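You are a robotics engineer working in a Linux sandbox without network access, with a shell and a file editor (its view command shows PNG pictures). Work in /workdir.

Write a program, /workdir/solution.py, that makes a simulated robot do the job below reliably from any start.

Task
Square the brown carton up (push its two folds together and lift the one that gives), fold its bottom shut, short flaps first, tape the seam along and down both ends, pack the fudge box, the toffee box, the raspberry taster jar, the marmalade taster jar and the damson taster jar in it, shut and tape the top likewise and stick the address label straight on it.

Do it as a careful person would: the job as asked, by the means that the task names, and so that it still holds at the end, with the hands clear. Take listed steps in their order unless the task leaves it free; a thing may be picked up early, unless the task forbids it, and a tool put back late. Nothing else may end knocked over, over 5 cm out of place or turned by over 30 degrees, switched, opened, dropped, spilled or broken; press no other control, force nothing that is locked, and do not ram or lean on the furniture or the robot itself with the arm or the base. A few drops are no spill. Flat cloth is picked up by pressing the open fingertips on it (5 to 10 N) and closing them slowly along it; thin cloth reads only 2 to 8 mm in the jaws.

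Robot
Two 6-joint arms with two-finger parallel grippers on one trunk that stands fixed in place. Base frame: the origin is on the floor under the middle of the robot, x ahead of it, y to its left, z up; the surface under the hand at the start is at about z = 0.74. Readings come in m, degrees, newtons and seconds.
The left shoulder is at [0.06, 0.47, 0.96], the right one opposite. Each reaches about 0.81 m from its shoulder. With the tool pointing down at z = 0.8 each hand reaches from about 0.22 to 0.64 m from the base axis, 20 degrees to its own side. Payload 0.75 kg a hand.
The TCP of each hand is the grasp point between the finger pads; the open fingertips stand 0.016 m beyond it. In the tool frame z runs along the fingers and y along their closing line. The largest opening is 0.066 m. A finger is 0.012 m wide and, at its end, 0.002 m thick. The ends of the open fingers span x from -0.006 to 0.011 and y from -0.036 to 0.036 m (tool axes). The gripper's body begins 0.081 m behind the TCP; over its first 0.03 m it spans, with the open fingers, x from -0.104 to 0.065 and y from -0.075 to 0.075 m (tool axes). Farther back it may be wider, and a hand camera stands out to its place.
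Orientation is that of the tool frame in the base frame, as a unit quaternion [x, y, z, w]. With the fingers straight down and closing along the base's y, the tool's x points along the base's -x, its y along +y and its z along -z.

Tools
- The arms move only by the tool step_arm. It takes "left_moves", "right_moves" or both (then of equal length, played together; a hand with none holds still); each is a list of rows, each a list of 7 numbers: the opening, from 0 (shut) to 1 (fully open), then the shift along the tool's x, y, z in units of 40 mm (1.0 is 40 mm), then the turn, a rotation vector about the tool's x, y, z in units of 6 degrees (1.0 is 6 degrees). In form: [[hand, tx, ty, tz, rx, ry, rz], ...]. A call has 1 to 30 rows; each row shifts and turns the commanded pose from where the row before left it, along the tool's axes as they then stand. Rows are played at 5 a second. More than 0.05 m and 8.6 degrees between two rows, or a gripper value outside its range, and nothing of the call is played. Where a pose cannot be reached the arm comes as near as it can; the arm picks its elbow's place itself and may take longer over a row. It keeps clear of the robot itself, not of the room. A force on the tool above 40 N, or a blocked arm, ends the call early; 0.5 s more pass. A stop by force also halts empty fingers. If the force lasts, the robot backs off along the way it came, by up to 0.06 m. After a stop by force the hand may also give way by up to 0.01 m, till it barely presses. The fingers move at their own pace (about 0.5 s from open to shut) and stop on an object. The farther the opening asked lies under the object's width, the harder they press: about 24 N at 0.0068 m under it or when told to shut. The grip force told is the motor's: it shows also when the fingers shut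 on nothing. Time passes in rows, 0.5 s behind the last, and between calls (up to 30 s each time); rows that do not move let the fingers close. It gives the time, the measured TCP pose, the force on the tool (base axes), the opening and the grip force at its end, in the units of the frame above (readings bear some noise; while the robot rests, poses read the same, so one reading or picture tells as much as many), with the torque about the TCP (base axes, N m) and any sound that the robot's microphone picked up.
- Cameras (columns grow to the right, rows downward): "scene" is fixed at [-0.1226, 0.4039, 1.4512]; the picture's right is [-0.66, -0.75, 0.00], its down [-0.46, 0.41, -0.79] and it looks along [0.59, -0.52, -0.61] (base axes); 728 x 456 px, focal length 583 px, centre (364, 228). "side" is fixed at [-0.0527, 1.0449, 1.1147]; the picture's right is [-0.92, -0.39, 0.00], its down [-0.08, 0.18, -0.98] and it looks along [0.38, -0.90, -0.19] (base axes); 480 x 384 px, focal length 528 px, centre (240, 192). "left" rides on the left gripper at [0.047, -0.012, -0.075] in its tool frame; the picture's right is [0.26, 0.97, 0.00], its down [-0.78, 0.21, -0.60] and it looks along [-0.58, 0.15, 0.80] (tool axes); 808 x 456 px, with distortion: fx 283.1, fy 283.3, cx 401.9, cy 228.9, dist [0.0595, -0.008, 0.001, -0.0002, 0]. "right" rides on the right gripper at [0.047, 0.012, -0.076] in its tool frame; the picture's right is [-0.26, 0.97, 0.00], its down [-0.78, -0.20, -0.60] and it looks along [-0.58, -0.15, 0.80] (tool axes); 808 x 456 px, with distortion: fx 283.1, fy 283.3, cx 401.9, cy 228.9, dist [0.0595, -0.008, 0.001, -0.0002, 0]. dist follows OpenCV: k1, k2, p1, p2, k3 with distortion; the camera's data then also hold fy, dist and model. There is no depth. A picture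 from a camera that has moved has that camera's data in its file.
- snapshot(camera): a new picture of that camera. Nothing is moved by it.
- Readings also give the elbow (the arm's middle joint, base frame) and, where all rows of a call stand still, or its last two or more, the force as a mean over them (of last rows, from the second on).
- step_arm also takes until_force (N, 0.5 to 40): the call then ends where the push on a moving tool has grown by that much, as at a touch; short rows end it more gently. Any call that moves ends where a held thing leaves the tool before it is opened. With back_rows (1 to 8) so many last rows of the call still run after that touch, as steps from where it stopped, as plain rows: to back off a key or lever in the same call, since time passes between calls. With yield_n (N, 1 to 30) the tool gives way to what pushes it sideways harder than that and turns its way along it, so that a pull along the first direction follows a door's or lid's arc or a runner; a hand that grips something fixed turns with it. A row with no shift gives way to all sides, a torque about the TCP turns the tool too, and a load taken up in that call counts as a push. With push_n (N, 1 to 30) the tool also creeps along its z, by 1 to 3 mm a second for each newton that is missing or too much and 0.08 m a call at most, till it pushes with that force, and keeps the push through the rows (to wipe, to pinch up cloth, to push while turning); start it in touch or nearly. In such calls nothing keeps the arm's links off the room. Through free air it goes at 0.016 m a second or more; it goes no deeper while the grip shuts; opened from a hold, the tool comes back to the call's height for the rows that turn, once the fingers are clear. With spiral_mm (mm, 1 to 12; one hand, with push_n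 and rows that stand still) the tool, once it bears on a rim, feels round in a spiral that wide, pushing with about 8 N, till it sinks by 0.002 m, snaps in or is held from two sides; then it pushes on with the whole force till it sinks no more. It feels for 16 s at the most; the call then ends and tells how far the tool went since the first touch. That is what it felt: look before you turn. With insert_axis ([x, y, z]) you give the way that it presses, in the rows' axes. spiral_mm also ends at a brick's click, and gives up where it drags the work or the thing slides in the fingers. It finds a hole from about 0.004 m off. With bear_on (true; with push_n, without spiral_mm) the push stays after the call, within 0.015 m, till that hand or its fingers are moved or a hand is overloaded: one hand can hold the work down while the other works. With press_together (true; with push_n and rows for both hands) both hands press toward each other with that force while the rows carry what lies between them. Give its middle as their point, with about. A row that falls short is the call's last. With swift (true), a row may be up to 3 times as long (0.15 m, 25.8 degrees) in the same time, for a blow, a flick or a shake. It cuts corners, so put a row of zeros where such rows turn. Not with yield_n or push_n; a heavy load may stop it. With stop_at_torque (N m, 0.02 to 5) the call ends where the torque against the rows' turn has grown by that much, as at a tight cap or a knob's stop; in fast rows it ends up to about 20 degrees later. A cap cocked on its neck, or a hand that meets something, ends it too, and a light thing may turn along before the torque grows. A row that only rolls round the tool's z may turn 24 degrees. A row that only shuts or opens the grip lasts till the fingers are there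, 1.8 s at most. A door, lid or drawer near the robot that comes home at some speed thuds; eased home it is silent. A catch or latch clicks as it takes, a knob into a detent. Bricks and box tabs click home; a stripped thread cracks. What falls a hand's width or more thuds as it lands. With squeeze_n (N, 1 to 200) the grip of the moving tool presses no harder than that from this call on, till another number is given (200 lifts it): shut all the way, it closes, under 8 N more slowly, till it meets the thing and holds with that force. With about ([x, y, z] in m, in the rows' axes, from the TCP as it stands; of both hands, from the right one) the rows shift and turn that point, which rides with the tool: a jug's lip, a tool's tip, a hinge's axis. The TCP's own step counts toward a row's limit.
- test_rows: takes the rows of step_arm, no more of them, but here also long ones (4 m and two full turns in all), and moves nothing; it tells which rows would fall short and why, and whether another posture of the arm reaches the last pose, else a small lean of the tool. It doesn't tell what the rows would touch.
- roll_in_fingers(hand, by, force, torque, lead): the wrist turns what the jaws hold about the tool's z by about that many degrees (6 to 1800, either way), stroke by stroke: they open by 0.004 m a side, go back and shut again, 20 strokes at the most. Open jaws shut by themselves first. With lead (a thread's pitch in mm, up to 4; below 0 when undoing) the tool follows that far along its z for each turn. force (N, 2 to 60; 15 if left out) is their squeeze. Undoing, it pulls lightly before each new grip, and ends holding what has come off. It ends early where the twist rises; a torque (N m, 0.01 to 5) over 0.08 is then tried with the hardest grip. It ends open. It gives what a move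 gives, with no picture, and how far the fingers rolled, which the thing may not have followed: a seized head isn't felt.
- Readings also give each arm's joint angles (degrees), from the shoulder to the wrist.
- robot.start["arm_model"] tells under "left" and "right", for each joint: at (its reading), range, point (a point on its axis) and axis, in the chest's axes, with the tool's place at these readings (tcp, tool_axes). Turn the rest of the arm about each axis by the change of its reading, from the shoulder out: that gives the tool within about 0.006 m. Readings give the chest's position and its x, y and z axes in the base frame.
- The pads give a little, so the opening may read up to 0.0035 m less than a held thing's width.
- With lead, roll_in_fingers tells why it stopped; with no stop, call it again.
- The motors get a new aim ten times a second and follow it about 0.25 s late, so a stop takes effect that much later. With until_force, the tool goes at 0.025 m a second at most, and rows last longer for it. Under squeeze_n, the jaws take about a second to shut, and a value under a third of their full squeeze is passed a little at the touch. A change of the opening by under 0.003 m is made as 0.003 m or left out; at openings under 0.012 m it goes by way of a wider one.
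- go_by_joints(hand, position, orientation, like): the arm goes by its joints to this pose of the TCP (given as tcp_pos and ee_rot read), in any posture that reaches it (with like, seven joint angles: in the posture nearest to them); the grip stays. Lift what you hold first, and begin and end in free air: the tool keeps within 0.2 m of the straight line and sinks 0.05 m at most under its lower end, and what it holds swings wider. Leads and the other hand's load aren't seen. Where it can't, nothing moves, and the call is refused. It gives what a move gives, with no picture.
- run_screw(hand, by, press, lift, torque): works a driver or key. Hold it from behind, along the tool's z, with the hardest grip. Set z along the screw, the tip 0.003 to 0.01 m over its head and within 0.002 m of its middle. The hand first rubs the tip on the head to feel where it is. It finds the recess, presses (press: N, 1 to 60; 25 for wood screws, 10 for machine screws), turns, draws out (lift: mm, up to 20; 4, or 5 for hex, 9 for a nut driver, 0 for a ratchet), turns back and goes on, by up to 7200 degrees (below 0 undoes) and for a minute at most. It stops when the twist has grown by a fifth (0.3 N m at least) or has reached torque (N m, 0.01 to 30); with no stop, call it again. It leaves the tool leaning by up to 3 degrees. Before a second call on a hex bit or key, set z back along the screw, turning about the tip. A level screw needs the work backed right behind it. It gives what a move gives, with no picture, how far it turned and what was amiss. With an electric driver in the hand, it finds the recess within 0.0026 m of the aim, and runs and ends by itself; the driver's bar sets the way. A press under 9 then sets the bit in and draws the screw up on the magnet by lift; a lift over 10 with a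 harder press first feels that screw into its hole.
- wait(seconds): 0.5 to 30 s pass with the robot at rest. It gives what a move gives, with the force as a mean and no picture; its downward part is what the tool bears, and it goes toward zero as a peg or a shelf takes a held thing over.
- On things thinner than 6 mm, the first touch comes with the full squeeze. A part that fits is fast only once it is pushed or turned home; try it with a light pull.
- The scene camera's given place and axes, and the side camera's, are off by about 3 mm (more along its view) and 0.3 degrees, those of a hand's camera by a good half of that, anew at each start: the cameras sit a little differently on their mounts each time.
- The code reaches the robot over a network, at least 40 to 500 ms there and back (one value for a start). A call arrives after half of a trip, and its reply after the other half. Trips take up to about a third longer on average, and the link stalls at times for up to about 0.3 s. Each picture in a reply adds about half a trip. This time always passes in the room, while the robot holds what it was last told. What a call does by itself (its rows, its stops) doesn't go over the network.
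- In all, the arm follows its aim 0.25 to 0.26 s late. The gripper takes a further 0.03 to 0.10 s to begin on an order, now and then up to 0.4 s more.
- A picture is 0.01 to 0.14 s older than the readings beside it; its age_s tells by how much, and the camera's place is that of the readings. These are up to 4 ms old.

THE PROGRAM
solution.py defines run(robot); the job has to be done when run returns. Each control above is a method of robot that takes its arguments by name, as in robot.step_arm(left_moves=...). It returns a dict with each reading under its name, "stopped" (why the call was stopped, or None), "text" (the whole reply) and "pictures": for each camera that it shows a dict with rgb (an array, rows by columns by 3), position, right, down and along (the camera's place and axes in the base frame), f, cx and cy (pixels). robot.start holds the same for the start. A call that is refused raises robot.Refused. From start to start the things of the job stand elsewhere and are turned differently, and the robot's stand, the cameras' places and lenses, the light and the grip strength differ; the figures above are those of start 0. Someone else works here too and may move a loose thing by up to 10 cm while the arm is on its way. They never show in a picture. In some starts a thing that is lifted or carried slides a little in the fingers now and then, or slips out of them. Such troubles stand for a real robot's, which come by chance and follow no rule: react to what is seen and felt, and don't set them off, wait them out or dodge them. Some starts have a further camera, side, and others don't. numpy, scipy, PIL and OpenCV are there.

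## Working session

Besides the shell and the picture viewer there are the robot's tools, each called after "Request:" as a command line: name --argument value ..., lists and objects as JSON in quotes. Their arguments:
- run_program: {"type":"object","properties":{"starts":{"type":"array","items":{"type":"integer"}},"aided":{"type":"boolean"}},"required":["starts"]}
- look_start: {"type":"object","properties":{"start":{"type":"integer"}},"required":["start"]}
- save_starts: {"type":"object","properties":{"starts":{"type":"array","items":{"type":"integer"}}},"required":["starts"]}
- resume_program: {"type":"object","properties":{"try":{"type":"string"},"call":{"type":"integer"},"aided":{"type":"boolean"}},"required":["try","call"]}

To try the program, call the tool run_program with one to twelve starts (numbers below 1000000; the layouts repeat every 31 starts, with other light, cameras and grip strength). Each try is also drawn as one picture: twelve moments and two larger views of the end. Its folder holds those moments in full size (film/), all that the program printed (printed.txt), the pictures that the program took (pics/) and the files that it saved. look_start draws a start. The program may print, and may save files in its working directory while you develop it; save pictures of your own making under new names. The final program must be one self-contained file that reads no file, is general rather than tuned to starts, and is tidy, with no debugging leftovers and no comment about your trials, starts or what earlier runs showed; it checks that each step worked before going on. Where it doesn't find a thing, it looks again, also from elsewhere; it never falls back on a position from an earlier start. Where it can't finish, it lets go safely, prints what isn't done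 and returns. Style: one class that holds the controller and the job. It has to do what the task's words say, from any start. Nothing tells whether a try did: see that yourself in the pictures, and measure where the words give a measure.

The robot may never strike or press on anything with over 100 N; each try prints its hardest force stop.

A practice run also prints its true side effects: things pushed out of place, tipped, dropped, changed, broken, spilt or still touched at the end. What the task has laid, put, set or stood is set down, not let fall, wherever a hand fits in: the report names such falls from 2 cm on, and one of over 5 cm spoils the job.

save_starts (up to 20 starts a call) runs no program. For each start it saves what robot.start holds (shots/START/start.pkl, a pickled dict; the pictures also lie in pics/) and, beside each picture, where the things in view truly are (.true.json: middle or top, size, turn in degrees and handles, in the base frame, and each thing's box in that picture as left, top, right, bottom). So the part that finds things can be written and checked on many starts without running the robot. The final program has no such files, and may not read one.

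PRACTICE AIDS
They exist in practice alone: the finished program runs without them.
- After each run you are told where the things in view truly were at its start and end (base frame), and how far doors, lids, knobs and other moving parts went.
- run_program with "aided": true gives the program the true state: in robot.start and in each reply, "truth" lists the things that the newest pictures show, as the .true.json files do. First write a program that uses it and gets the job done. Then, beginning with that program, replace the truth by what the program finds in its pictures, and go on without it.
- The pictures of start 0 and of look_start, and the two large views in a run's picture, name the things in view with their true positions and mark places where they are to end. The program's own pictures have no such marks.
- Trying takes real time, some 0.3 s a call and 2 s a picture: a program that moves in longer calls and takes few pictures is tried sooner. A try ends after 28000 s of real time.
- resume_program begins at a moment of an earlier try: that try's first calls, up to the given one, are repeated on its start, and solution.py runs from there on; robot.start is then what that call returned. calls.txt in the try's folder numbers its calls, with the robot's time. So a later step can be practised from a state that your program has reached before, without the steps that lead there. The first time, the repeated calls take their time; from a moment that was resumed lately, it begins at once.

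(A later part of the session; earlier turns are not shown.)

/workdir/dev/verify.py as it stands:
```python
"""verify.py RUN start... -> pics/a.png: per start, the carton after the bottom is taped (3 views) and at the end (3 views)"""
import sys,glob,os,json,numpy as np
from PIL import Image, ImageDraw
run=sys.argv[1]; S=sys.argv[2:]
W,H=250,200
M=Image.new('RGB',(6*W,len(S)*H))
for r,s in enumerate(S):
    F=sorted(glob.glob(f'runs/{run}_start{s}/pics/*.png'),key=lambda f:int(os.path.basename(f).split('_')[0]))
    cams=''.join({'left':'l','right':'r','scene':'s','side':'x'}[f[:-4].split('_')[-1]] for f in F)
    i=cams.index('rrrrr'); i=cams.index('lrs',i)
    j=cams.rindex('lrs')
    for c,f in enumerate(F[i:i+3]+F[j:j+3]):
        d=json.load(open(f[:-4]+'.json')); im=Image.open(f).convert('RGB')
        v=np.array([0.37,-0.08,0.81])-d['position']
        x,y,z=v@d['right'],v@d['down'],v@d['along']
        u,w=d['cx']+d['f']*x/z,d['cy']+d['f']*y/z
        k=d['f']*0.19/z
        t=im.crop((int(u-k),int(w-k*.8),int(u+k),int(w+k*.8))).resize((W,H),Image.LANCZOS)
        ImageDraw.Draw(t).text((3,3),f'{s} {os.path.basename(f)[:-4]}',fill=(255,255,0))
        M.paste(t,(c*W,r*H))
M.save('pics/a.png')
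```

View /workdir/pics/a.png

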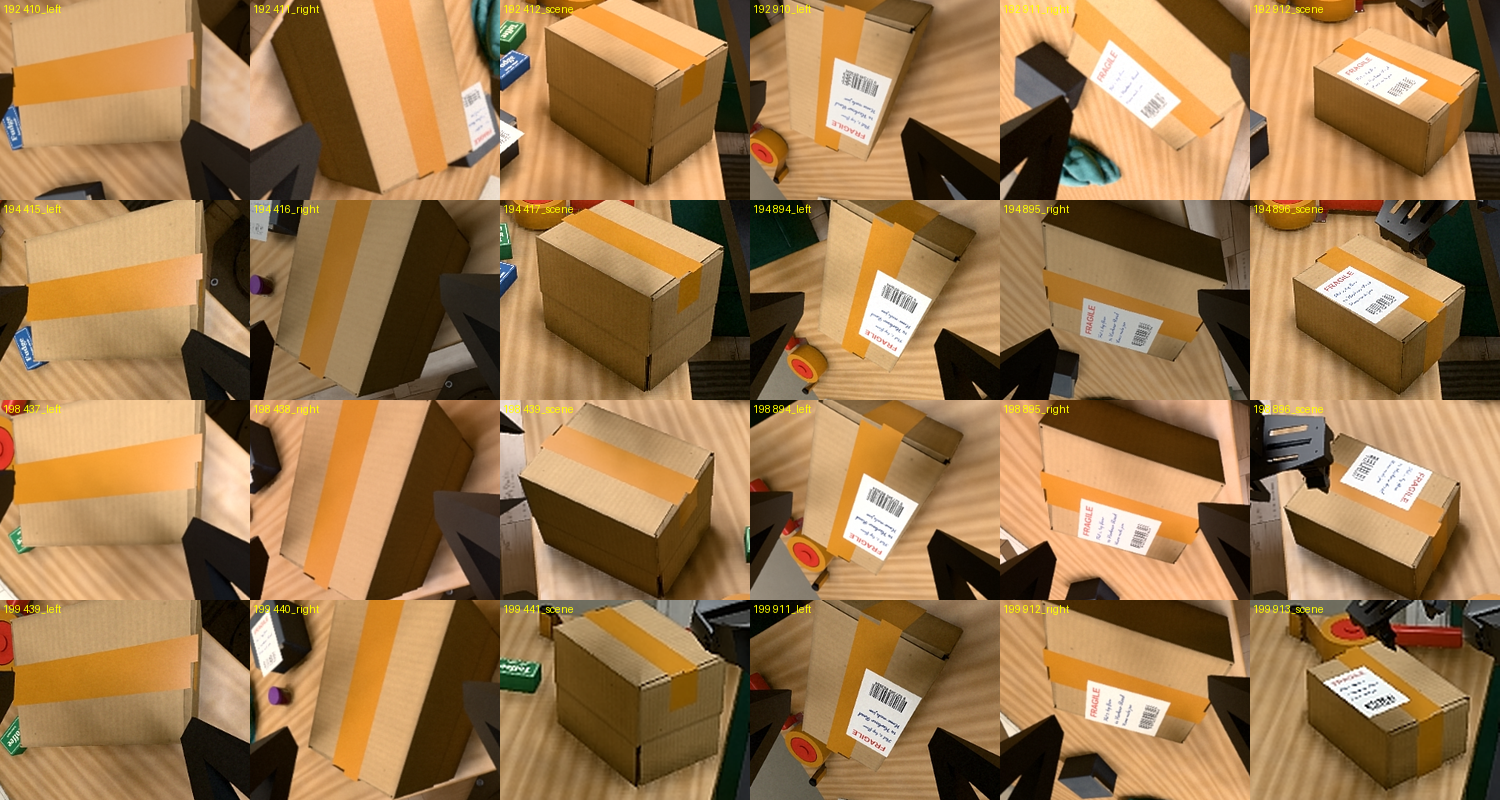

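```bash
cd /workdir; cat src/a_head.py; cat src/a_world.py
```

```text
"""Erects a carton, packs it, tapes it shut and labels it with two soft-jointed arms."""
import contextlib
import itertools
import math
from collections import namedtuple

import cv2
import numpy as np
from scipy.optimize import least_squares, minimize
from scipy.spatial.distance import cdist
from scipy.spatial.transform import Rotation
from scipy.stats import theilslopes

X, Y, Z = np.eye(3)
HANDS = ('left', 'right')
OTHER = {'left': 'right', 'right': 'left'}
SIDE = {'left': 1.0, 'right': -1.0}         # sign of y on the hand's own side

# The arm: six joints from the shoulder out.
LOW = np.radians([-170, -100, 5, -170, 10, -170])
HIGH = np.radians([170, 66, 170, 170, 123, 170])
PLAY = np.radians([0.15, 0.65, 0.48, 0.25, 0.28, 0.28])    # lag that friction leaves in each joint
STIFFNESS = np.array([100.0, 265.0, 240.0, 15.0, 37.0, 10.0])    # N m per radian
UPPER_ARM, FOREARM, WRIST = np.array([0.06, 0.0, 0.3]), 0.3, 0.1997
FLANGE = np.array([[0, 0, 1.0], [0, 1, 0], [-1, 0, 0]])
SPAN, TIP = 0.066, 0.016                    # largest opening; fingertips beyond the TCP

# Usual errors of the joints' readings and of a hand camera's place and axes, and postures that show them.
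JOINT_ERROR = np.array([0.015, 0.015, 0.015, 0.04, 0.04, 0.04])
MOUNT_ERROR = np.array([0.0025, 0.0025, 0.0025, 0.003, 0.003, 0.003])
SURVEY = [(45, 12, 78, 0, 80, 45), (50, 5, 80, -15, 100, 30), (45, -25, 120, 0, 55, 65), (30, 10, 85, 45, 40, 95),
          (-10, -10, 110, 40, 35, 115), (-10, 20, 70, 50, 105, 65), (-15, -10, 120, 45, 105, -20),
          (0, -25, 120, 20, 90, -35), (-10, -30, 120, 5, 65, -55)]
REST = (15, -15, 100, 0, 85, 15)

TABLE = 0.74
LENGTH, WIDTH, DEPTH, FLAP, BOARD = 0.21, 0.15, 0.101, 0.076, 0.0035      # the carton

# Where it is worked on.
PACKING, TAPING, TAPING_YAW = np.array([0.37, 0.0]), np.array([0.365, -0.095]), 50.0

# Its flaps: the way out, the hinge's distance from the middle and its depth under the rim.
FLAPS = {'left': (Y, LENGTH / 2, 0.004), 'right': (-Y, LENGTH / 2, 0.004),
         'far': (X, WIDTH / 2, 0.0), 'near': (-X, WIDTH / 2, 0.0)}
LONG = ('far', 'near')

# The tape gun in its own frame: x from the handle to the nose, y toward the blade.
ROLLER, HANDLE = np.array([0.141, -0.051, 0.0]), np.array([-0.046, -0.0165, -0.009])
GUN_MIDDLE = TABLE + 0.029      # the height of that frame while the gun lies on its side
GUN_TILT, GUN_DROOP = 37, 3     # of the fingers toward its nose; of the lifted gun, until its handle meets the hand

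# The seam is taped in four stretches. Each has a way for the roller to come by and places for it to press on, given
# along the seam, up from the rim and by the gun's lean; the way that it presses; and how often the tape rips on it.
Stretch = namedtuple('Stretch', 'way places along down rips')
END = LENGTH / 2 + 0.014
STRETCHES = (Stretch([(-END - 0.025, -0.04, 53), (-END - 0.012, -0.05, 54)],
                     [(-END, up, 55) for up in np.linspace(-0.05, -0.006, 5)], 6, 1.8, 3),
             Stretch([(-END - 0.006, 0.018, 40), (-0.1, 0.024, 15), (-0.099, 0.022, -10)],
                     [(along, 0.012, -10) for along in np.linspace(-0.099, -0.055, 5)], 0, 9, 3),
             Stretch([(-0.049, 0.022, -10)], [(along, 0.012, -10) for along in np.linspace(-0.049, 0.097, 14)], 0, 9, 9),
             Stretch([(0.11, 0.022, -25), (END + 0.01, 0.014, -48), (END + 0.009, -0.004, -67)],
                     [(END, up, -68 - up * 130) for up in np.linspace(-0.004, -0.048, 5)], -6, 1.8, 3))

# What is packed: its size, the squeeze that it bears, and the places for its kind in the order of filling.
# A place lies along and across the carton; the hand tilts toward its camera and leans along the carton for it.
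Good, Slot = namedtuple('Good', 'size squeeze slots'), namedtuple('Slot', 'along across tilt lean')
JAR = Good((0.044, 0.044, 0.042), 18, (Slot(-0.017, 0.047, 20, 0), Slot(-0.017, -0.045, -9, 0), Slot(0.011, 0.001, 5, 0)))
GOODS = {'fudge box': Good((0.085, 0.042, 0.028), 10, (Slot(-0.062, 0.012, 10, -23),)),
         'toffee box': Good((0.075, 0.045, 0.034), 10, (Slot(0.063, 0.014, 10, 23),)),
         'raspberry taster jar': JAR, 'marmalade taster jar': JAR, 'damson taster jar': JAR}
SWINGS = list(itertools.product(range(-50, 41, 10), (1, -1)))      # of the hand off the label's length; its camera's side
LABEL, FEEDER = (0.114, 0.076), 0.815       # the label's size, and its height where it is taken
TILTS = (0, 12, 24, 36, 48, -12)    # of the hand, for taking a thing from one spot to another
HOLD, FLOOR = 0.013, -0.092     # the fingertips under a thing's top; the carton's floor under its rim

# A place for the tool: position, axes, opening (None keeps it) and the force it is to exert.
Aim = namedtuple('Aim', 'p R grip push', defaults=(None, (0.0, 0.0, 0.0)))
Block = namedtuple('Block', 'centre R half')
View = namedtuple('View', 'camera rgb lens distortion place position axes clear')
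Colour = namedtuple('Colour', 'hue tolerance saturation value')
Model = namedtuple('Model', 'blocks rings spots colour least', defaults=((), (), None, 0.1))     # least: support of its edges
Fit = namedtuple('Fit', 'place yaw edges tint shown model')
Grasp = namedtuple('Grasp', 'ease hand aim heading tilt')
EDGE = 0.03     # the slope in a picture's log brightness, a pixel, that counts as half an edge


def unit(v):
    v = np.asarray(v, float)
    return v / np.linalg.norm(v)


def turn(axis, degrees):
    return cv2.Rodrigues(unit(axis) * math.radians(degrees))[0]


def exp(vector):
    return cv2.Rodrigues(np.asarray(vector, float))[0]


def log(R):
    return Rotation.from_matrix(R).as_rotvec()


def frame(z, x=None, y=None):
    """Axes with the given z, and x or y as near as may be to the given one."""
    z = unit(z)
    if y is not None:
        x = np.cross(y, z)
    x = unit(x - z * np.dot(x, z))
    return np.column_stack([x, np.cross(z, x), z])


def sin(degrees):
    return math.sin(math.radians(degrees))


def cos(degrees):
    return math.cos(math.radians(degrees))


def spin(axis, angle):
    """Rotation about the x, y or z axis (0, 1, 2), in radians."""
    c, s, R = math.cos(angle), math.sin(angle), np.eye(3)
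    i, j = (axis + 1) % 3, (axis + 2) % 3
    R[i, i], R[i, j], R[j, i], R[j, j] = c, -s, s, c
    return R


def shoulder(hand):
    return np.array([0.06, 0.47 * SIDE[hand], 0.96])


def linkage(hand, q):
    """TCP, tool axes, and a point on and the direction of each joint's axis."""
    s, base = -SIDE[hand], shoulder(hand)
    waist = spin(2, s * q[0])
    elbow = base + waist @ spin(1, q[1]) @ UPPER_ARM
    forearm = waist @ spin(1, q[1] + q[2] - math.pi / 2)
    wrist = elbow + forearm[:, 0] * FOREARM
    rolled = forearm @ spin(0, s * q[3])
    R = rolled @ spin(1, q[4]) @ spin(0, s * q[5]) @ FLANGE
    points = np.array([base, base, elbow, wrist, wrist, wrist])
    axes = np.array([s * Z, waist[:, 1], waist[:, 1], s * forearm[:, 0], rolled[:, 1], s * R[:, 2]])
    return wrist + R[:, 2] * WRIST, R, points, axes


def forward(hand, q):
    return linkage(hand, q)[:2]


def inverse(hand, p, R):
    """Joint angles for a tool pose, or None where it is out of reach."""
    s, w = -SIDE[hand], p - R[:, 2] * WRIST - shoulder(hand)
    upper, crank = np.linalg.norm(UPPER_ARM), math.atan2(UPPER_ARM[0], UPPER_ARM[2])
    c = (w @ w - upper ** 2 - FOREARM ** 2) / (2 * upper * FOREARM)
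    if abs(c) > 1:
        return None
    bend = math.acos(c)
    lean = math.atan2(math.hypot(w[0], w[1]), w[2]) - math.atan2(FOREARM * math.sin(bend), upper + FOREARM * c)
    heading = math.atan2(w[1], w[0])
    M = (spin(2, heading) @ spin(1, lean + bend - math.pi / 2)).T @ R @ FLANGE.T
    return np.array([s * heading, lean - crank, bend + crank, s * math.atan2(M[1, 0], -M[2, 0]),
                     math.acos(np.clip(M[0, 0], -1, 1)), s * math.atan2(M[0, 1], M[0, 2])])


def leeway(q):
    """Degrees to the nearest joint limit; a stretched elbow and a wrist over the shoulder count as such."""
    if q is None:
        return -90.0
    ahead = UPPER_ARM[0] * math.cos(q[1]) + UPPER_ARM[2] * math.sin(q[1]) + FOREARM * math.sin(q[1] + q[2])
    return math.degrees(min((q - LOW).min(), (HIGH - q).min(), q[2] - 0.45, (ahead - 0.05) / 0.2))


def shell(x, y, z, pitch=0.014):
    """Points on the faces of a box with the given extents."""
    axes = [np.linspace(a, b, max(2, math.ceil((b - a) / pitch) + 1)) for a, b in (x, y, z)]
    grid = np.stack(np.meshgrid(*axes, indexing='ij'), -1).reshape(-1, 3)
    return grid[((grid == grid.min(0)) | (grid == grid.max(0))).any(1)]


HAND_PARTS = [shell((-0.038, 0.022), (-0.075, 0.075), (-0.100, -0.077), 0.02),      # rail, cameras and wrist
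              shell((0.040, 0.066), (-0.030, 0.030), (-0.097, -0.073), 0.03),
              shell((-0.104, -0.060), (-0.022, 0.022), (-0.135, -0.088), 0.025),
              shell((-0.035, 0.035), (-0.035, 0.035), (-0.225, -0.100), 0.036)]


def finger_shapes(width):
    """Points on each finger, in the tool frame."""
    points = []
    for z in np.linspace(TIP, -0.068, 8):
        low, high, thick = (np.interp(-z, [-TIP, 0.02, 0.045], v) for v in
                            ([-0.004, -0.018, -0.028], [0.010, 0.021, 0.028], [0.002, 0.020, 0.027]))
        points += [[x, width / 2 + y, z] for x in (low, high) for y in (0.001, thick)]
    return [np.array(points) * [1, side, 1] for side in (1, -1)]


def gap(points, blocks):
    """Signed distance of each point from the nearest of the blocks."""
    centre, R, half = map(np.array, zip(*blocks))
    x, y, z = np.moveaxis(np.abs((points - centre[:, None]) @ R) - half[:, None], -1, 0)
    outside = np.sqrt(np.maximum(x, 0) ** 2 + np.maximum(y, 0) ** 2 + np.maximum(z, 0) ** 2)
    return (outside + np.minimum(np.maximum(np.maximum(x, y), z), 0)).min(0)


def between(a, b, t):
    return Aim(a.p + (b.p - a.p) * t, a.R @ exp(log(a.R.T @ b.R) * t), b.grip,
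               np.multiply(a.push, 1 - t) + np.multiply(b.push, t))


def shifted(aim, by, **changes):
    return aim._replace(p=aim.p + by, **changes)


GUN = np.vstack([shell((-0.153, -0.03), (-0.03, -0.004), (-0.02, 0.02), 0.02),
                 shell((0.06, 0.153), (-0.063, -0.02), (-0.029, 0.029), 0.02),
                 [[0.032 + 0.055 * cos(a), 0.0075 + 0.055 * sin(a), z] for a in range(0, 360, 20) for z in (-0.029, 0.029)]])
SHAPES = [np.vstack(HAND_PARTS + finger_shapes(SPAN * k / 4)) for k in range(5)]
REACH = np.array([0.5, 0.5, 0.4, 0.2, 0.22, 0.11])      # how far the tool sweeps for a radian of each joint



def slab(x, y, z):
    """An upright block with the given extents."""
    low, high = np.array([x, y, z], float).T
    return Block((low + high) / 2, np.eye(3), (high - low) / 2)


def moved(block, place, yaw, margin=0.0):
    R = turn(Z, yaw)
    return Block(np.r_[place[:2], 0] + R @ block.centre, R @ block.R, block.half + margin)


def surface(block):
    return block.centre + shell(*np.outer(block.half, [-1, 1])) @ block.R.T


def raised(model, by):
    return model._replace(blocks=[block._replace(centre=block.centre + Z * by) for block in model.blocks],
                          rings=[(x, y, z + by, radius) for x, y, z, radius in model.rings], spots=np.add(model.spots, Z * by))


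def jar_model(colour):
    top, radius = TABLE + JAR.size[2], JAR.size[0] / 2
    return Model((), [(0, 0, top, radius)], [(0.013 * cos(a), 0.013 * sin(a), top) for a in range(0, 360, 60)], colour, 0.17)


def box_model(size, colour):
    x, y, top = size[0] / 2, size[1] / 2, TABLE + size[2]
    spots = [(a * (x - 0.008), b * (y - 0.006), top) for a in np.linspace(-1, 1, 5) for b in (-1, 1)]
    return Model([slab((-x, x), (-y, y), (TABLE, top))], (), spots, colour, 0.15)


def gun_model():
    """Its handle, the roll with its hub, and the roller."""
    x, y, top = 0.0323, 0.0088, TABLE + 0.0537
    spots = [(a, -0.0165, TABLE + 0.0425) for a in np.linspace(-0.14, -0.04, 6)]
    spots += [(x + 0.026 * cos(a), y + 0.026 * sin(a), top) for a in range(0, 360, 60)]
    rings = [(x, y, top, 0.0536), (x, y, top, 0.0362), (0.1366, -0.0522, top + 0.001, 0.0105)]
    return Model([slab((-0.156, -0.0275), (-0.0268, -0.0062), (TABLE + 0.036, TABLE + 0.0425))], rings, spots, RED, 0.14)


def gun_in_hand(seat):
    """The gun's axes and origin in the tool frame.

    Its seat is how far it has twisted about the edge of the fingertips and drooped further, in degrees, and slid, in mm."""
    twist, tilt = turn(X, seat[0]), GUN_TILT + GUN_DROOP + seat[1]
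    R = frame([sin(tilt), 0, -cos(tilt)], x=X).T
    return twist @ R, Z * TIP / 2 - twist @ (R @ (HANDLE + seat[2:] / 1000) + Z * TIP / 2)


def label_model(height):
    x, y = np.array(LABEL) / 2
    spots = [(a, b, height) for a in np.linspace(-0.045, 0.045, 5) for b in (-0.033, 0.033)]
    return Model([slab((-x, x), (-y, y), (height - 0.0005, height))], (), spots, WHITE, 0.3)


def flat_model():
    """The flat carton's upper walls, a short and a long one. The dark slots between their flaps show best, and count thrice."""
    half, reach, top = (LENGTH + WIDTH) / 2, DEPTH / 2 + FLAP, TABLE + 0.012
    fold = half - WIDTH
    walls = [slab((0.004 - reach, reach - 0.004), (fold, half), (TABLE, top - 0.003)), slab((-reach, reach), (-half, fold), (TABLE, top))]
    slots = [slab(sorted((s * DEPTH / 2, s * (reach - 0.004))), (fold - 0.001, fold + 0.003), (top - 0.0001, top)) for s in (-1, 1)]
    spots = [(x, y, top) for x in np.linspace(-0.11, 0.11, 4) for y in np.linspace(-0.16, 0.16, 5)]
    return Model(walls + slots * 3, (), spots, BROWN, 0.16)


def tube_model(opened):
    """The carton lying on a long wall, with its short walls raised by so many degrees; its place is that of the upper wall."""
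    up, reach = np.array([0, -cos(opened), sin(opened)]), DEPTH / 2 + FLAP
    foot = np.array([0, WIDTH * cos(opened), TABLE + BOARD / 2])
    walls = [Block(foot + up * k * (WIDTH + BOARD), np.eye(3), np.array([reach, LENGTH / 2, BOARD / 2])) for k in (0, 1)]
    walls += [Block(foot + up * (WIDTH + BOARD) / 2 + Y * s * (LENGTH + BOARD) / 2, np.column_stack([X, up, np.cross(X, up)]),
                    np.array([reach - 0.004, WIDTH / 2, BOARD / 2])) for s in (-1, 1)]
    return Model(walls)


def carton_model(rim, flaps):
    """The standing carton: four walls, then its upper flaps, each folded in by its angle."""
    walls, leaves = [], []
    for name, (out, half, sunk) in FLAPS.items():
        side, width = np.cross(Z, out), (LENGTH + WIDTH) / 2 - half
        walls.append(Block(out * (half + BOARD / 2) + Z * (rim - sunk + TABLE) / 2, np.column_stack([out, side, Z]),
                           np.array([BOARD / 2, width + BOARD / 2, (rim - sunk - TABLE) / 2])))
        R = turn(-side, flaps[name]) @ walls[-1].R
        leaves.append(Block(out * (half + BOARD / 2) + Z * (rim - sunk) + R[:, 2] * FLAP / 2, R, np.array([BOARD / 2, width - 0.002, FLAP / 2])))
    return Model(walls + leaves)


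def taped_model(rim, flaps):
    return carton_model(rim, flaps)._replace(spots=[(0, y, rim + 0.003) for y in np.linspace(-0.09, 0.09, 10)], colour=AMBER)


RED, WHITE = Colour(4, 12, (0.35, 2), 0.2), Colour(0, 180, (-1, 0.22), 0.55)
BROWN, AMBER = Colour(34, 12, (0.2, 0.72), 0.3), Colour(34, 12, (0.66, 2), 0.2)
MODELS = {'fudge box': box_model(GOODS['fudge box'].size, Colour(214, 16, (0.24, 2), 0.15)),
          'toffee box': box_model(GOODS['toffee box'].size, Colour(135, 30, (0.24, 2), 0.15)),
          'raspberry taster jar': jar_model(RED),
          'marmalade taster jar': jar_model(Colour(27, 9, (0.55, 2), 0.4)),
          'damson taster jar': jar_model(Colour(290, 30, (0.2, 2), 0.15)),
          'tape gun': gun_model(), 'label': label_model(FEEDER), 'carton': flat_model()}

# The room that each thing takes up, and how far it may be turned at the start.
BULK = {name: [slab(*np.outer(good.size[:2], [-0.5, 0.5]), (TABLE, TABLE + good.size[2]))] for name, good in GOODS.items()}
BULK['tape gun'] = [slab((-0.153, -0.02), (-0.03, -0.004), (TABLE, TABLE + 0.044)),
                    slab((0.06, 0.153), (-0.063, -0.015), (TABLE, TABLE + 0.058)),
                    *(moved(slab((-0.053, 0.053), (-0.022, 0.022), (TABLE, TABLE + 0.056)), (0.034, 0.0085), yaw) for yaw in range(0, 180, 45))]
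BULK['label'] = [slab((-0.057, 0.0), (-0.038, 0.038), (FEEDER - 0.003, FEEDER)), slab((-0.03, 0.095), (-0.057, 0.057), (TABLE, FEEDER))]
BULK['carton'] = [slab((-0.127, 0.127), (-0.18, 0.18), (TABLE, TABLE + 0.005))]
TURNS = {name: 0 if GOODS.get(name) is JAR else 90 if name in GOODS else 45 for name in MODELS}
UNFOLDED, FLARED = dict.fromkeys(FLAPS, 0), {'left': 0, 'right': 0, 'far': -50, 'near': -50}
UPRIGHT, UPSIDE_DOWN = TABLE + DEPTH + 0.002, TABLE + DEPTH + FLAP      # the height of the carton's rim

TUBE_GRIP = TABLE + 0.092       # the height at which it is clamped while it lies on a wall

# The part of the table that is searched, as points a centimetre apart.
GRID = np.stack(np.meshgrid(np.arange(0.19, 0.85, 0.01), np.arange(-0.7, 0.7, 0.01), TABLE, indexing='ij'), -1)[:, :, 0]
```

```bash
cd /workdir; ls runs/081_start189/pics | grep png | tr '\n' ' ' | tail -c 1500; grep -n -v "step_arm$\|snapshot$" runs/081_start189/calls.txt | head; ls runs/081_start189/film runs/078_start110 | head -60
```

```text
cene.png 471_right.png 472_scene.png 475_right.png 476_scene.png 479_right.png 480_scene.png 486_right.png 487_scene.png 490_right.png 491_scene.png 494_right.png 495_scene.png 498_right.png 499_scene.png 505_right.png 506_scene.png 509_right.png 510_scene.png 513_right.png 514_scene.png 517_right.png 518_scene.png 525_left.png 526_right.png 527_scene.png 530_left.png 531_right.png 532_scene.png 542_left.png 543_right.png 544_scene.png 558_left.png 559_right.png 560_scene.png 592_right.png 593_scene.png 596_right.png 597_scene.png 600_right.png 601_scene.png 604_right.png 605_scene.png 611_right.png 612_scene.png 615_right.png 616_scene.png 619_right.png 620_scene.png 623_right.png 624_scene.png 630_right.png 631_scene.png 634_right.png 635_scene.png 638_right.png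 639_scene.png 642_right.png 643_scene.png 649_right.png 650_scene.png 653_right.png 654_scene.png 657_right.png 658_scene.png 661_right.png 662_scene.png 669_left.png 670_right.png 671_scene.png 674_left.png 675_right.png 676_scene.png 686_left.png 687_right.png 688_scene.png 723_right.png 724_scene.png 727_right.png 728_scene.png 731_right.png 732_scene.png 735_right.png 736_scene.png 742_right.png 743_scene.png 746_right.png 747_scene.png 750_right.png 751_scene.png 754_right.png 755_scene.png 761_right.png 762_scene.png 765_right.png 766_scene.png 769_right.png 770_scene.png 773_right.png 774_scene.png 780_right.png 781_scene.png 784_right.png 785_scene.png 788_right.png 789_scene.png 792_right.png 793_scene.png runs/078_start110:
1.ck
2.ck
3.ck
4.ck
5.ck
6.ck
7.ck
8.ck
calls.txt
film
film.png
find0043.views
find0048.views
find0066.views
find0076.views
find0080.views
find0085.views
find0089.views
find0094.views
find0116.views
find0121.views
find0141.views
find0149.views
find0153.views
find0160.views
find0181.views
find0189.views
find0212.views
find0234.views
find0248.views
find0253.views
find0274.views
find0322.views
find0326.views
find0467.views
find0472.views
find0478.views
find0489.views
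find0513.views
find0527.views
find0532.views
find0536.views
find0541.views
find0564.views
find0568.views
find0575.views
find0597.views
find0601.views
find0608.views
find0630.views
find0634.views
find0639.views
find0661.views
find0665.views
find0670.views
find0694.views
find0710.views
find0732.views
find0776.views
```

```bash
cd /workdir; ls runs/081_start189/pics | grep png | awk -F_ '$1>330 && $1<470' | tr '\n' ' '; echo; ls runs/078_start110/pics | grep png | tail -40 | tr '\n' ' '; echo; tail -30 runs/078_start110/log.txt | cut -c1-220; cat src/b_ctrl.py
```

```text
343_left.png 344_right.png 345_scene.png 360_left.png 361_right.png 362_scene.png 374_left.png 375_right.png 376_scene.png 379_left.png 380_right.png 381_scene.png 396_left.png 398_right.png 399_scene.png 433_right.png 434_scene.png 437_right.png 438_scene.png 447_right.png 453_right.png 454_scene.png 457_right.png 458_scene.png 461_right.png 462_scene.png 467_right.png 468_scene.png 
758_scene.png 760_scene.png 762_scene.png 766_scene.png 774_scene.png 776_scene.png 779_scene.png 783_scene.png 786_scene.png 789_scene.png 790_scene.png 795_right.png 796_scene.png 799_right.png 800_scene.png 807_scene.png 809_right.png 814_right.png 834_scene.png 837_right.png 865_scene.png 870_right.png 901_scene.png 904_right.png 921_right.png 950_scene.png 952_scene.png 958_scene.png 965_left.png 966_right.png 967_scene.png 970_left.png 971_right.png 972_scene.png 975_left.png 976_right.png 977_scene.png 978_scene.png 979_left.png 980_right.png 
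756 1278s creased l[283,-82,882] b[0,0,1] w2.7 r[370,-81,815] b[2,-1,9] | bb=90 bt=40 fb=90 lt=107 w=88 rt=108 c[413,-35,792] y-41 t90 
759 1285s taken over l[284,-81,881] b[0,-1,3] w2.7 r[363,-144,892] b[1,-1,0] | bt=41 lb=90 lt=84 w=88 rt=88 w=88 c[413,-35,792] y-41 t90 
763 1292s near shut l[241,-42,897] b[-3,-1,2] w13.7 r[377,-131,844] b[4,6,4] | bb=90 bt=90 lt=90 rb=90 rt=90 w=88 c[413,-35,792] y-41 t90 
766 1300s at far l[364,-9,899] b[-1,-5,2] r[376,-131,844] b[5,5,4] | bb=90 bt=90 lt=90 rb=90 rt=90 w=88 c[413,-35,792] y-41 t90 
769 1306s shut l[316,-56,847] b[9,-4,1] r[384,-183,916] b[2,1,2] | bt=90 fb=90 ft=90 lb=90 lt=90 w=88 rt=90 c[413,-35,792] y-41 t90 
770 1306s seal l[316,-56,847] b[9,-4,1] r[384,-183,916] b[2,1,2] | bt=90 fb=90 ft=90 lb=90 lt=90 w=88 rt=90 c[413,-35,792] y-41 t90 
776 1321s find tape gun  moved[0,-1] q[0.28 0.99 0.97] err[3,0] 0.6
780 1325s find tape gun  moved[0,0] q[0.29 0.99 0.56] err[3,0] 0.4
787 1336s gun taken l[316,-56,846] b[9,-4,2] r[588,-384,861] b[3,-1,10] w21.8 | bt=90 ft=90 lb=90 lt=90 w=88 rt=90 c[413,-35,792] y-41 t90 
789 1337s seat [ 1.6  7.4 -5.6 -0.7  0.8] 0.29
794 1353s seat [ 0.6  9.5 -5.7  1.2 -2.1] 0.3
813 1384s rips 6 of 3
814 1384s stretch 4 l[316,-56,847] b[9,-4,1] r[466,-171,837] b[0,1,0] w22.2 | bt=90 ft=90 lb=90 lt=90 w=88 rt=90 c[413,-35,792] y-41 t90 RIP....SNAP,RIP,SNAP,RIP..SNAP,RIP..RIP....RIP
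817 1392s seat [ 1.6  9.8 -6.7  0.4 -1.6] 0.35
844 1442s rips 4 of 3
845 1442s stretch 3 l[316,-56,847] b[9,-4,1] r[415,-126,863] b[1,0,-1] w21.8 | bt=90 ft=90 lb=90 lt=90 w=88 rt=90 c[413,-35,792] y-41 t90 RIP......RIP........RIP....SNAP,RIP
850 1452s seat [-0.1  8.9 -9.1  0.3 -1.7] 0.37
880 1510s rips 9 of 9
881 1510s stretch 2 l[385,-28,845] b[-2,-6,4] r[294,-32,858] b[1,-1,2] w21.8 | bt=90 fb=90 ft=90 lb=90 lt=90 w=88 rt=90 c[415,-37,792] y-41 t90 RIP....RIP....RIP..RIP....RIP..RIP....RIP..RIP....RIP
884 1518s seat [  0.2   4.7 -16.3  -0.6   1. ] 0.32
899 1541s rips 1 of 3
901 1542s seat [-5.3  9.4 -1.7  0.6 -0.8] 0.19
928 1591s rips 5 of 3
929 1591s stretch 1 l[385,-28,845] b[-2,-6,4] r[268,-3,793] b[-1,0,2] w23.4 | bt=90 fb=90 ft=90 lb=90 lt=90 w=88 rt=90 c[415,-36,792] y-41 t90 RIP................RIP..RIP..RIP....RIP......SNAP,RIP
930 1591s    ! stopped in row 3 (right hand): the force on the tool passed its limit at 40 N (the readings are from after the stop); the commanded pose is now the measured one
930 1593s WARN recover stretch 1 stopped in row 3 (right hand): the force on the tool passed its limit at 40 N (the readings are from after the stop); the commanded pose is now the measured one
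936 1607s    ! heard: thud stopped in row 9 (right hand): the held thing left the tool; the commanded pose is now the measured one
936 1610s WARN recover stretch 1 stopped in row 9 (right hand): the held thing left the tool; the commanded pose is now the measured one
956 1638s WARN not found tape gun
956 1638s WARN failed 8 stretch 1 the tape gun is nowhere to be seen @ ['recover', 'locate', 'find', 'find']

class Mishap(Exception):
    """A step did not go as it should."""


class Job:
    def __init__(self, robot):
        self.robot, self.reading = robot, robot.start
        self.offset = {h: np.zeros(6) for h in HANDS}       # true joint angles less their readings
        self.rise = np.zeros(3)                             # where the arms truly stand, less where they are said to
        self.command = {h: self.joints(h) for h in HANDS}   # what the robot holds, as it reads joints
        self.lag = {h: np.zeros(6) for h in HANDS}          # which way each joint moved last
        self.trim = {h: np.zeros(6) for h in HANDS}
        self.aim = {h: Aim(*self.pose(h), 1.0) for h in HANDS}
        self.contact = {h: Z * TIP for h in HANDS}          # where a hand exerts its force, in its own frame
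        self.load = {h: np.empty((0, 3)) for h in HANDS}    # points on what a hand carries
        self.blocks = {'table': [slab((-0.5, 1.5), (-1.5, 1.5), (0, TABLE))], 'stand': [slab((-0.6, 0.18), (-0.6, 0.6), (0, 0.83))]}
        self.held = dict.fromkeys(HANDS)
        self.level = dict.fromkeys(HANDS, 0.0)              # where each hand feels the table, less its height
        self.places, self.packed, self.keep_out, self.room = {}, [], [], None
        self.opened, self.rim, self.yaw, self.flaps = 0, None, 0.0, dict(UNFOLDED)
        self.turning, self.squaring, self.workplace, self.bow = None, None, None, 0
        self.gun_place, self.gun_home = None, None          # where the gun belongs; the aim for taking or laying it
        self.gun_axes, self.gun_width, self.seat, self.rips = None, 0.0, np.zeros(5), 0
        self.untaped, self.weight = [], None                # stretches of the seam; the aim that holds the flaps down
        self.taken_from, self.swing, self.labelled, self.undone = {}, None, False, []
        self.random = np.random.default_rng(0)
        self.mount, self.mount_error = {}, {camera: np.zeros(6) for camera in (*HANDS, 'scene')}
        for h in HANDS:
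            p, R = forward(h, np.radians(np.delete(robot.start['arm_model'][h]['at'], 2)))
            data = robot.start['pictures'][h]
            self.mount[h] = R.T @ (data['position'] - p), R.T @ camera_axes(data)

    @staticmethod
    def check(condition, complaint):
        if not condition:
            raise Mishap(complaint)

    # ---------------------------------------------------------------- moving the arms

    def joints(self, hand):
        return np.radians(np.delete(self.reading[hand + '_joint angles'], 2))

    def pose(self, hand):
        """Where the tool truly is."""
        p, R = forward(hand, self.joints(hand) + self.offset[hand])
        return p + self.rise, R

    def point(self, hand, on_tool):
        p, R = self.pose(hand)
        return p + R @ on_tool

    def behind(self, hand):
        """How far the fingertips, or the working end of what they hold, stay behind their aim."""
        aim, contact = self.aim[hand], self.contact[hand]
        return aim.p + aim.R @ contact - self.point(hand, contact)

    def width(self, hand):
        return self.reading[hand + '_width']

    def free_hands(self):
        return [h for h in HANDS if not self.held[h]]

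    def solve(self, hand, aim):
        q = inverse(hand, aim.p - self.rise, aim.R)
        if leeway(q) < -12 or (q < LOW - 0.06).any() or (q > HIGH + 0.05).any():
            raise Mishap(f'the {hand} hand cannot reach {np.round(aim.p, 3)}')
        return q

    def rows(self, hand, path, postures):
        """Rows for step_arm that lead the joints by their friction and by the force to be exerted."""
        rows = []
        for aim, before, q in zip(path, postures, postures[1:]):
            self.lag[hand] = np.clip(self.lag[hand] + (q - before) / 0.003, -1, 1)
            p, R, points, axes = linkage(hand, q)
            torque = np.cross(axes, p + R @ self.contact[hand] - points) @ aim.push
            command = q - self.offset[hand] + self.lag[hand] * PLAY + self.trim[hand] + torque / STIFFNESS
            grip = self.aim[hand].grip if aim.grip is None else aim.grip
            (p0, R0), (p1, R1) = forward(hand, self.command[hand]), forward(hand, command)
            rows.append([grip, *(R0.T @ (p1 - p0) / 0.04), *(np.degrees(log(R0.T @ R1)) / 6)])
            self.command[hand], self.aim[hand] = command, aim._replace(grip=grip)
        return np.array(rows)

    def follow(self, paths, **options):
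        """Plays a path for each hand given; a stretched arm goes slowly, since its own friction reads as a large force."""
        count = max(map(len, paths.values()))
        paths = {h: path + path[-1:] * (count - len(path)) for h, path in paths.items()}
        postures = {h: np.array([self.solve(h, aim) for aim in (self.aim[h], *path)]) for h, path in paths.items()}
        rows = {h: self.rows(h, path, postures[h]) for h, path in paths.items()}
        size = np.max([[np.linalg.norm(rows[h][:, 1:4], axis=1) / 1.2, np.linalg.norm(rows[h][:, 4:], axis=1) / 1.4,
                        np.abs(np.diff(q, axis=0)[:, 1:3]).max(1) / np.interp(np.minimum(q[1:], q[:-1])[:, 2], [1.0, 1.4], [0.035, 0.16])]
                       for h, q in postures.items()], axis=(0, 1))
        parts = np.maximum(1, np.ceil(size)).astype(int)
        for h in rows:
            rows[h] = np.array([piece for row, n in zip(rows[h], parts) for piece in self.split(row, n)])
        for first in range(0, parts.sum(), 30):
            moves = {h + '_moves': r[first:first + 30].tolist() for h, r in rows.items()}
            self.reading = self.robot.step_arm(**moves, **options)
            self.rips += self.reading['text'].partition('heard:')[2].partition('\n')[0].count('rip')
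            if self.reading['stopped'] or 'commanded pose is now' in self.reading['text']:
                for h in HANDS:
                    self.command[h], self.lag[h], self.trim[h] = self.joints(h), np.zeros(6), np.zeros(6)
                    self.aim[h] = Aim(*self.pose(h), self.aim[h].grip)
                raise Mishap(self.reading['stopped'] or 'a move fell short')

    @staticmethod
    def split(row, count):
        step = exp(np.radians(row[4:]) * 6 / count).T
        return [[row[0], *(np.linalg.matrix_power(step, k) @ row[1:4] / count), *(row[4:] / count)]
                for k in range(count)]

    def move(self, speed=0.15, hold=0, options=None, **aims):
        """Straight moves through an aim or a list of aims for each hand given, in step with each other."""
        aims = {h: a if isinstance(a, list) else [a] for h, a in aims.items()}
        paths, last = {h: [] for h in aims}, dict(self.aim)
        for k in range(max(map(len, aims.values()))):
            goal = {h: a[min(k, len(a) - 1)] for h, a in aims.items()}
            count = max(math.ceil(max(np.linalg.norm(a.p - last[h].p) * 5 / speed,
                                      np.linalg.norm(log(last[h].R.T @ a.R)) / min(0.13, 0.04 + speed),
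                                      np.linalg.norm(np.subtract(a.push, last[h].push)) / 3, 0.5))
                        for h, a in goal.items())
            for h, a in goal.items():
                paths[h] += [between(last[h], a, (i + 1) / count) for i in range(count)]
            last = goal
        return self.follow({h: p + p[-1:] * hold for h, p in paths.items()}, **(options or {}))

    def settle(self, *hands, within=0.0015):
        """Takes out what the joints still lag behind their aim in free air."""
        for _ in range(3):
            late = [h for h in hands if np.linalg.norm(self.behind(h)) > within]
            if not late:
                return
            for h in late:
                error = self.solve(h, self.aim[h]) - self.joints(h) - self.offset[h]
                error[np.abs(error) < 0.0012] = 0
                same = np.sign(error) * self.lag[h] > 0.5
                self.trim[h] = np.clip(self.trim[h] + 0.8 * error * same, -0.03, 0.03)
                self.lag[h] = np.where(error == 0, self.lag[h], np.sign(error))
            self.follow({h: [self.aim[h]] * 2 for h in late})

    def grip(self, hand, opening, **options):
        self.follow({hand: [self.aim[hand]._replace(grip=opening)] * 3}, **options)

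    def body(self, hand, q, opening=1.0):
        """Points on the hand, its load and its arm, and the radius round each."""
        p, R, joints, _ = linkage(hand, q)
        shape = np.vstack([SHAPES[round(opening * 4)], self.load[hand]])
        t = np.linspace(0, 1, 9)[:, None]
        arm = np.vstack([joints[2] + (joints[3] - joints[2]) * t, joints[2] + (joints[1] - joints[2]) * t[:5]])
        return np.vstack([p + shape @ R.T, arm]), np.r_[np.zeros(len(shape)), np.full(len(arm), 0.035)]

    def obstacles(self, *but):
        return [block for name, blocks in self.blocks.items() if name not in (*but, *self.held.values()) for block in blocks]

    def clearance(self, hand, q, opening=1.0, blocks=None, other=None):
        """Least distance of an arm from the known things and from the other arm at its joints `other`."""
        points, radius = self.body(hand, q, opening)
        least = (gap(points, blocks or self.obstacles()) - radius).min()
        return least if other is None else min(least, self.apart(hand, q, other))

    def apart(self, hand, q, other):
        (points, radius), (theirs, their_radius) = self.body(hand, q), self.body(OTHER[hand], other)
        return (cdist(points[::2], theirs[::2]) - radius[::2, None] - their_radius[::2]).min() - 0.02

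    def route(self, hand, aim, other):
        """Joint angles along a way clear of things, found by growing two trees toward each other."""
        start, goal = self.solve(hand, self.aim[hand]), self.solve(hand, aim)
        opening, slope = max(self.aim[hand].grip, aim.grip or 0), 0.4       # slope: how fast the way gets clear at its ends
        ends = [(q, self.clearance(hand, q, opening, other=other) - 0.003) for q in (start, goal)]

        def free(a, b):
            for t in np.linspace(1, 0, 1 + math.ceil(np.linalg.norm((b - a) * REACH) / 0.015 + 1e-9))[:-1]:
                q = a + (b - a) * t
                need = min(0.03, *(c + slope * np.linalg.norm((q - end) * REACH) for end, c in ends))
                if leeway(q) < min(0, leeway(start), leeway(goal)) - 2 or self.clearance(hand, q, opening, other=other) < need:
                    return False
            return True

        way, trees = [start, goal] if free(start, goal) else None, ([[start]], [[goal]])
        exits = [inverse(hand, end.p + Z * up - end.R[:, 2] * back, end.R)
                 for up, back in ((0.06, 0), (0.03, 0.05), (0.12, 0), (0.09, 0.08)) for end in (self.aim[hand], aim)]
        for attempt in range(1500):
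            if way:
                break
            own, far, slope = trees[attempt % 2], trees[1 - attempt % 2], 0.4 if attempt < 150 else 0.1
            branch = own[self.random.integers(len(own)) * (attempt >= len(exits))]
            q = np.clip(branch[-1] + self.random.normal(0, 0.05, 6) / REACH + [0, -0.1, 0, 0, 0, 0], LOW, HIGH)
            q = exits[attempt] if attempt < len(exits) else q
            if leeway(q) >= 0 and free(branch[-1], q):
                own.append(branch + [q])
                nearest = sorted(far, key=lambda b: np.linalg.norm((b[-1] - q) * REACH))[:3]
                way = next(((own[-1] + b[::-1])[::-1 if attempt % 2 else 1] for b in nearest if free(q, b[-1])), None)
        self.check(way, f'there is no clear way for the {hand} arm')
        short = [0]
        while short[-1] < len(way) - 1:
            i = short[-1]
            short.append(next(j for j in range(len(way) - 1, i, -1) if j == i + 1 or free(way[i], way[j])))
        path = []
        for a, b in zip(short, short[1:]):
            step = way[b] - way[a]
            (p0, R0), (p1, R1) = forward(hand, way[a]), forward(hand, way[b])
            count = math.ceil(max(np.linalg.norm(p1 - p0) / 0.04, np.linalg.norm(log(R0.T @ R1)) / 0.125,
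                                  np.abs(step).max() / 0.14, 0.5))
            path += [way[a] + step * (k + 1) / count for k in range(count)]
        return path

    def travel(self, **aims):
        """Takes each hand given to its aim through free air; an idle hand that is in the way withdraws."""
        here = {h: self.solve(h, self.aim[h]) for h in HANDS}
        for h in set(HANDS) - set(aims):
            idle = not self.held[h] and not np.any(self.aim[h].push)
            if idle and self.apart(h, here[h], self.solve(OTHER[h], aims[OTHER[h]])) < 0.08:
                aims = {h: self.rest_aim(h), **aims}
        there = {h: self.solve(h, aim) for h, aim in aims.items()}
        ways = {h: self.route(h, aim, here[OTHER[h]] if len(aims) == 1 else None) for h, aim in aims.items()}
        if len(ways) == 2:
            count = max(map(len, ways.values()))
            gaps = [self.apart('left', *(ways[h][min(k, len(ways[h]) - 1)] for h in HANDS)) for k in range(count)]
            if min(gaps) < min(0.02, gaps[0], gaps[-1]) - 0.005:
                for h in sorted(HANDS, key=lambda h: -self.apart(h, there[h], here[OTHER[h]])):
                    self.play_route({h: self.route(h, aims[h], self.solve(OTHER[h], self.aim[OTHER[h]]))}, aims)
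                return
        self.play_route(ways, aims)

    def play_route(self, ways, aims):
        for h in ways:
            self.trim[h] = np.zeros(6)
        self.follow({h: [Aim(*forward(h, q), aims[h].grip) for q in way] + [aims[h]] for h, way in ways.items()})

    @staticmethod
    def rest_aim(hand):
        return Aim(*forward(hand, np.radians(REST)), 1.0)
```

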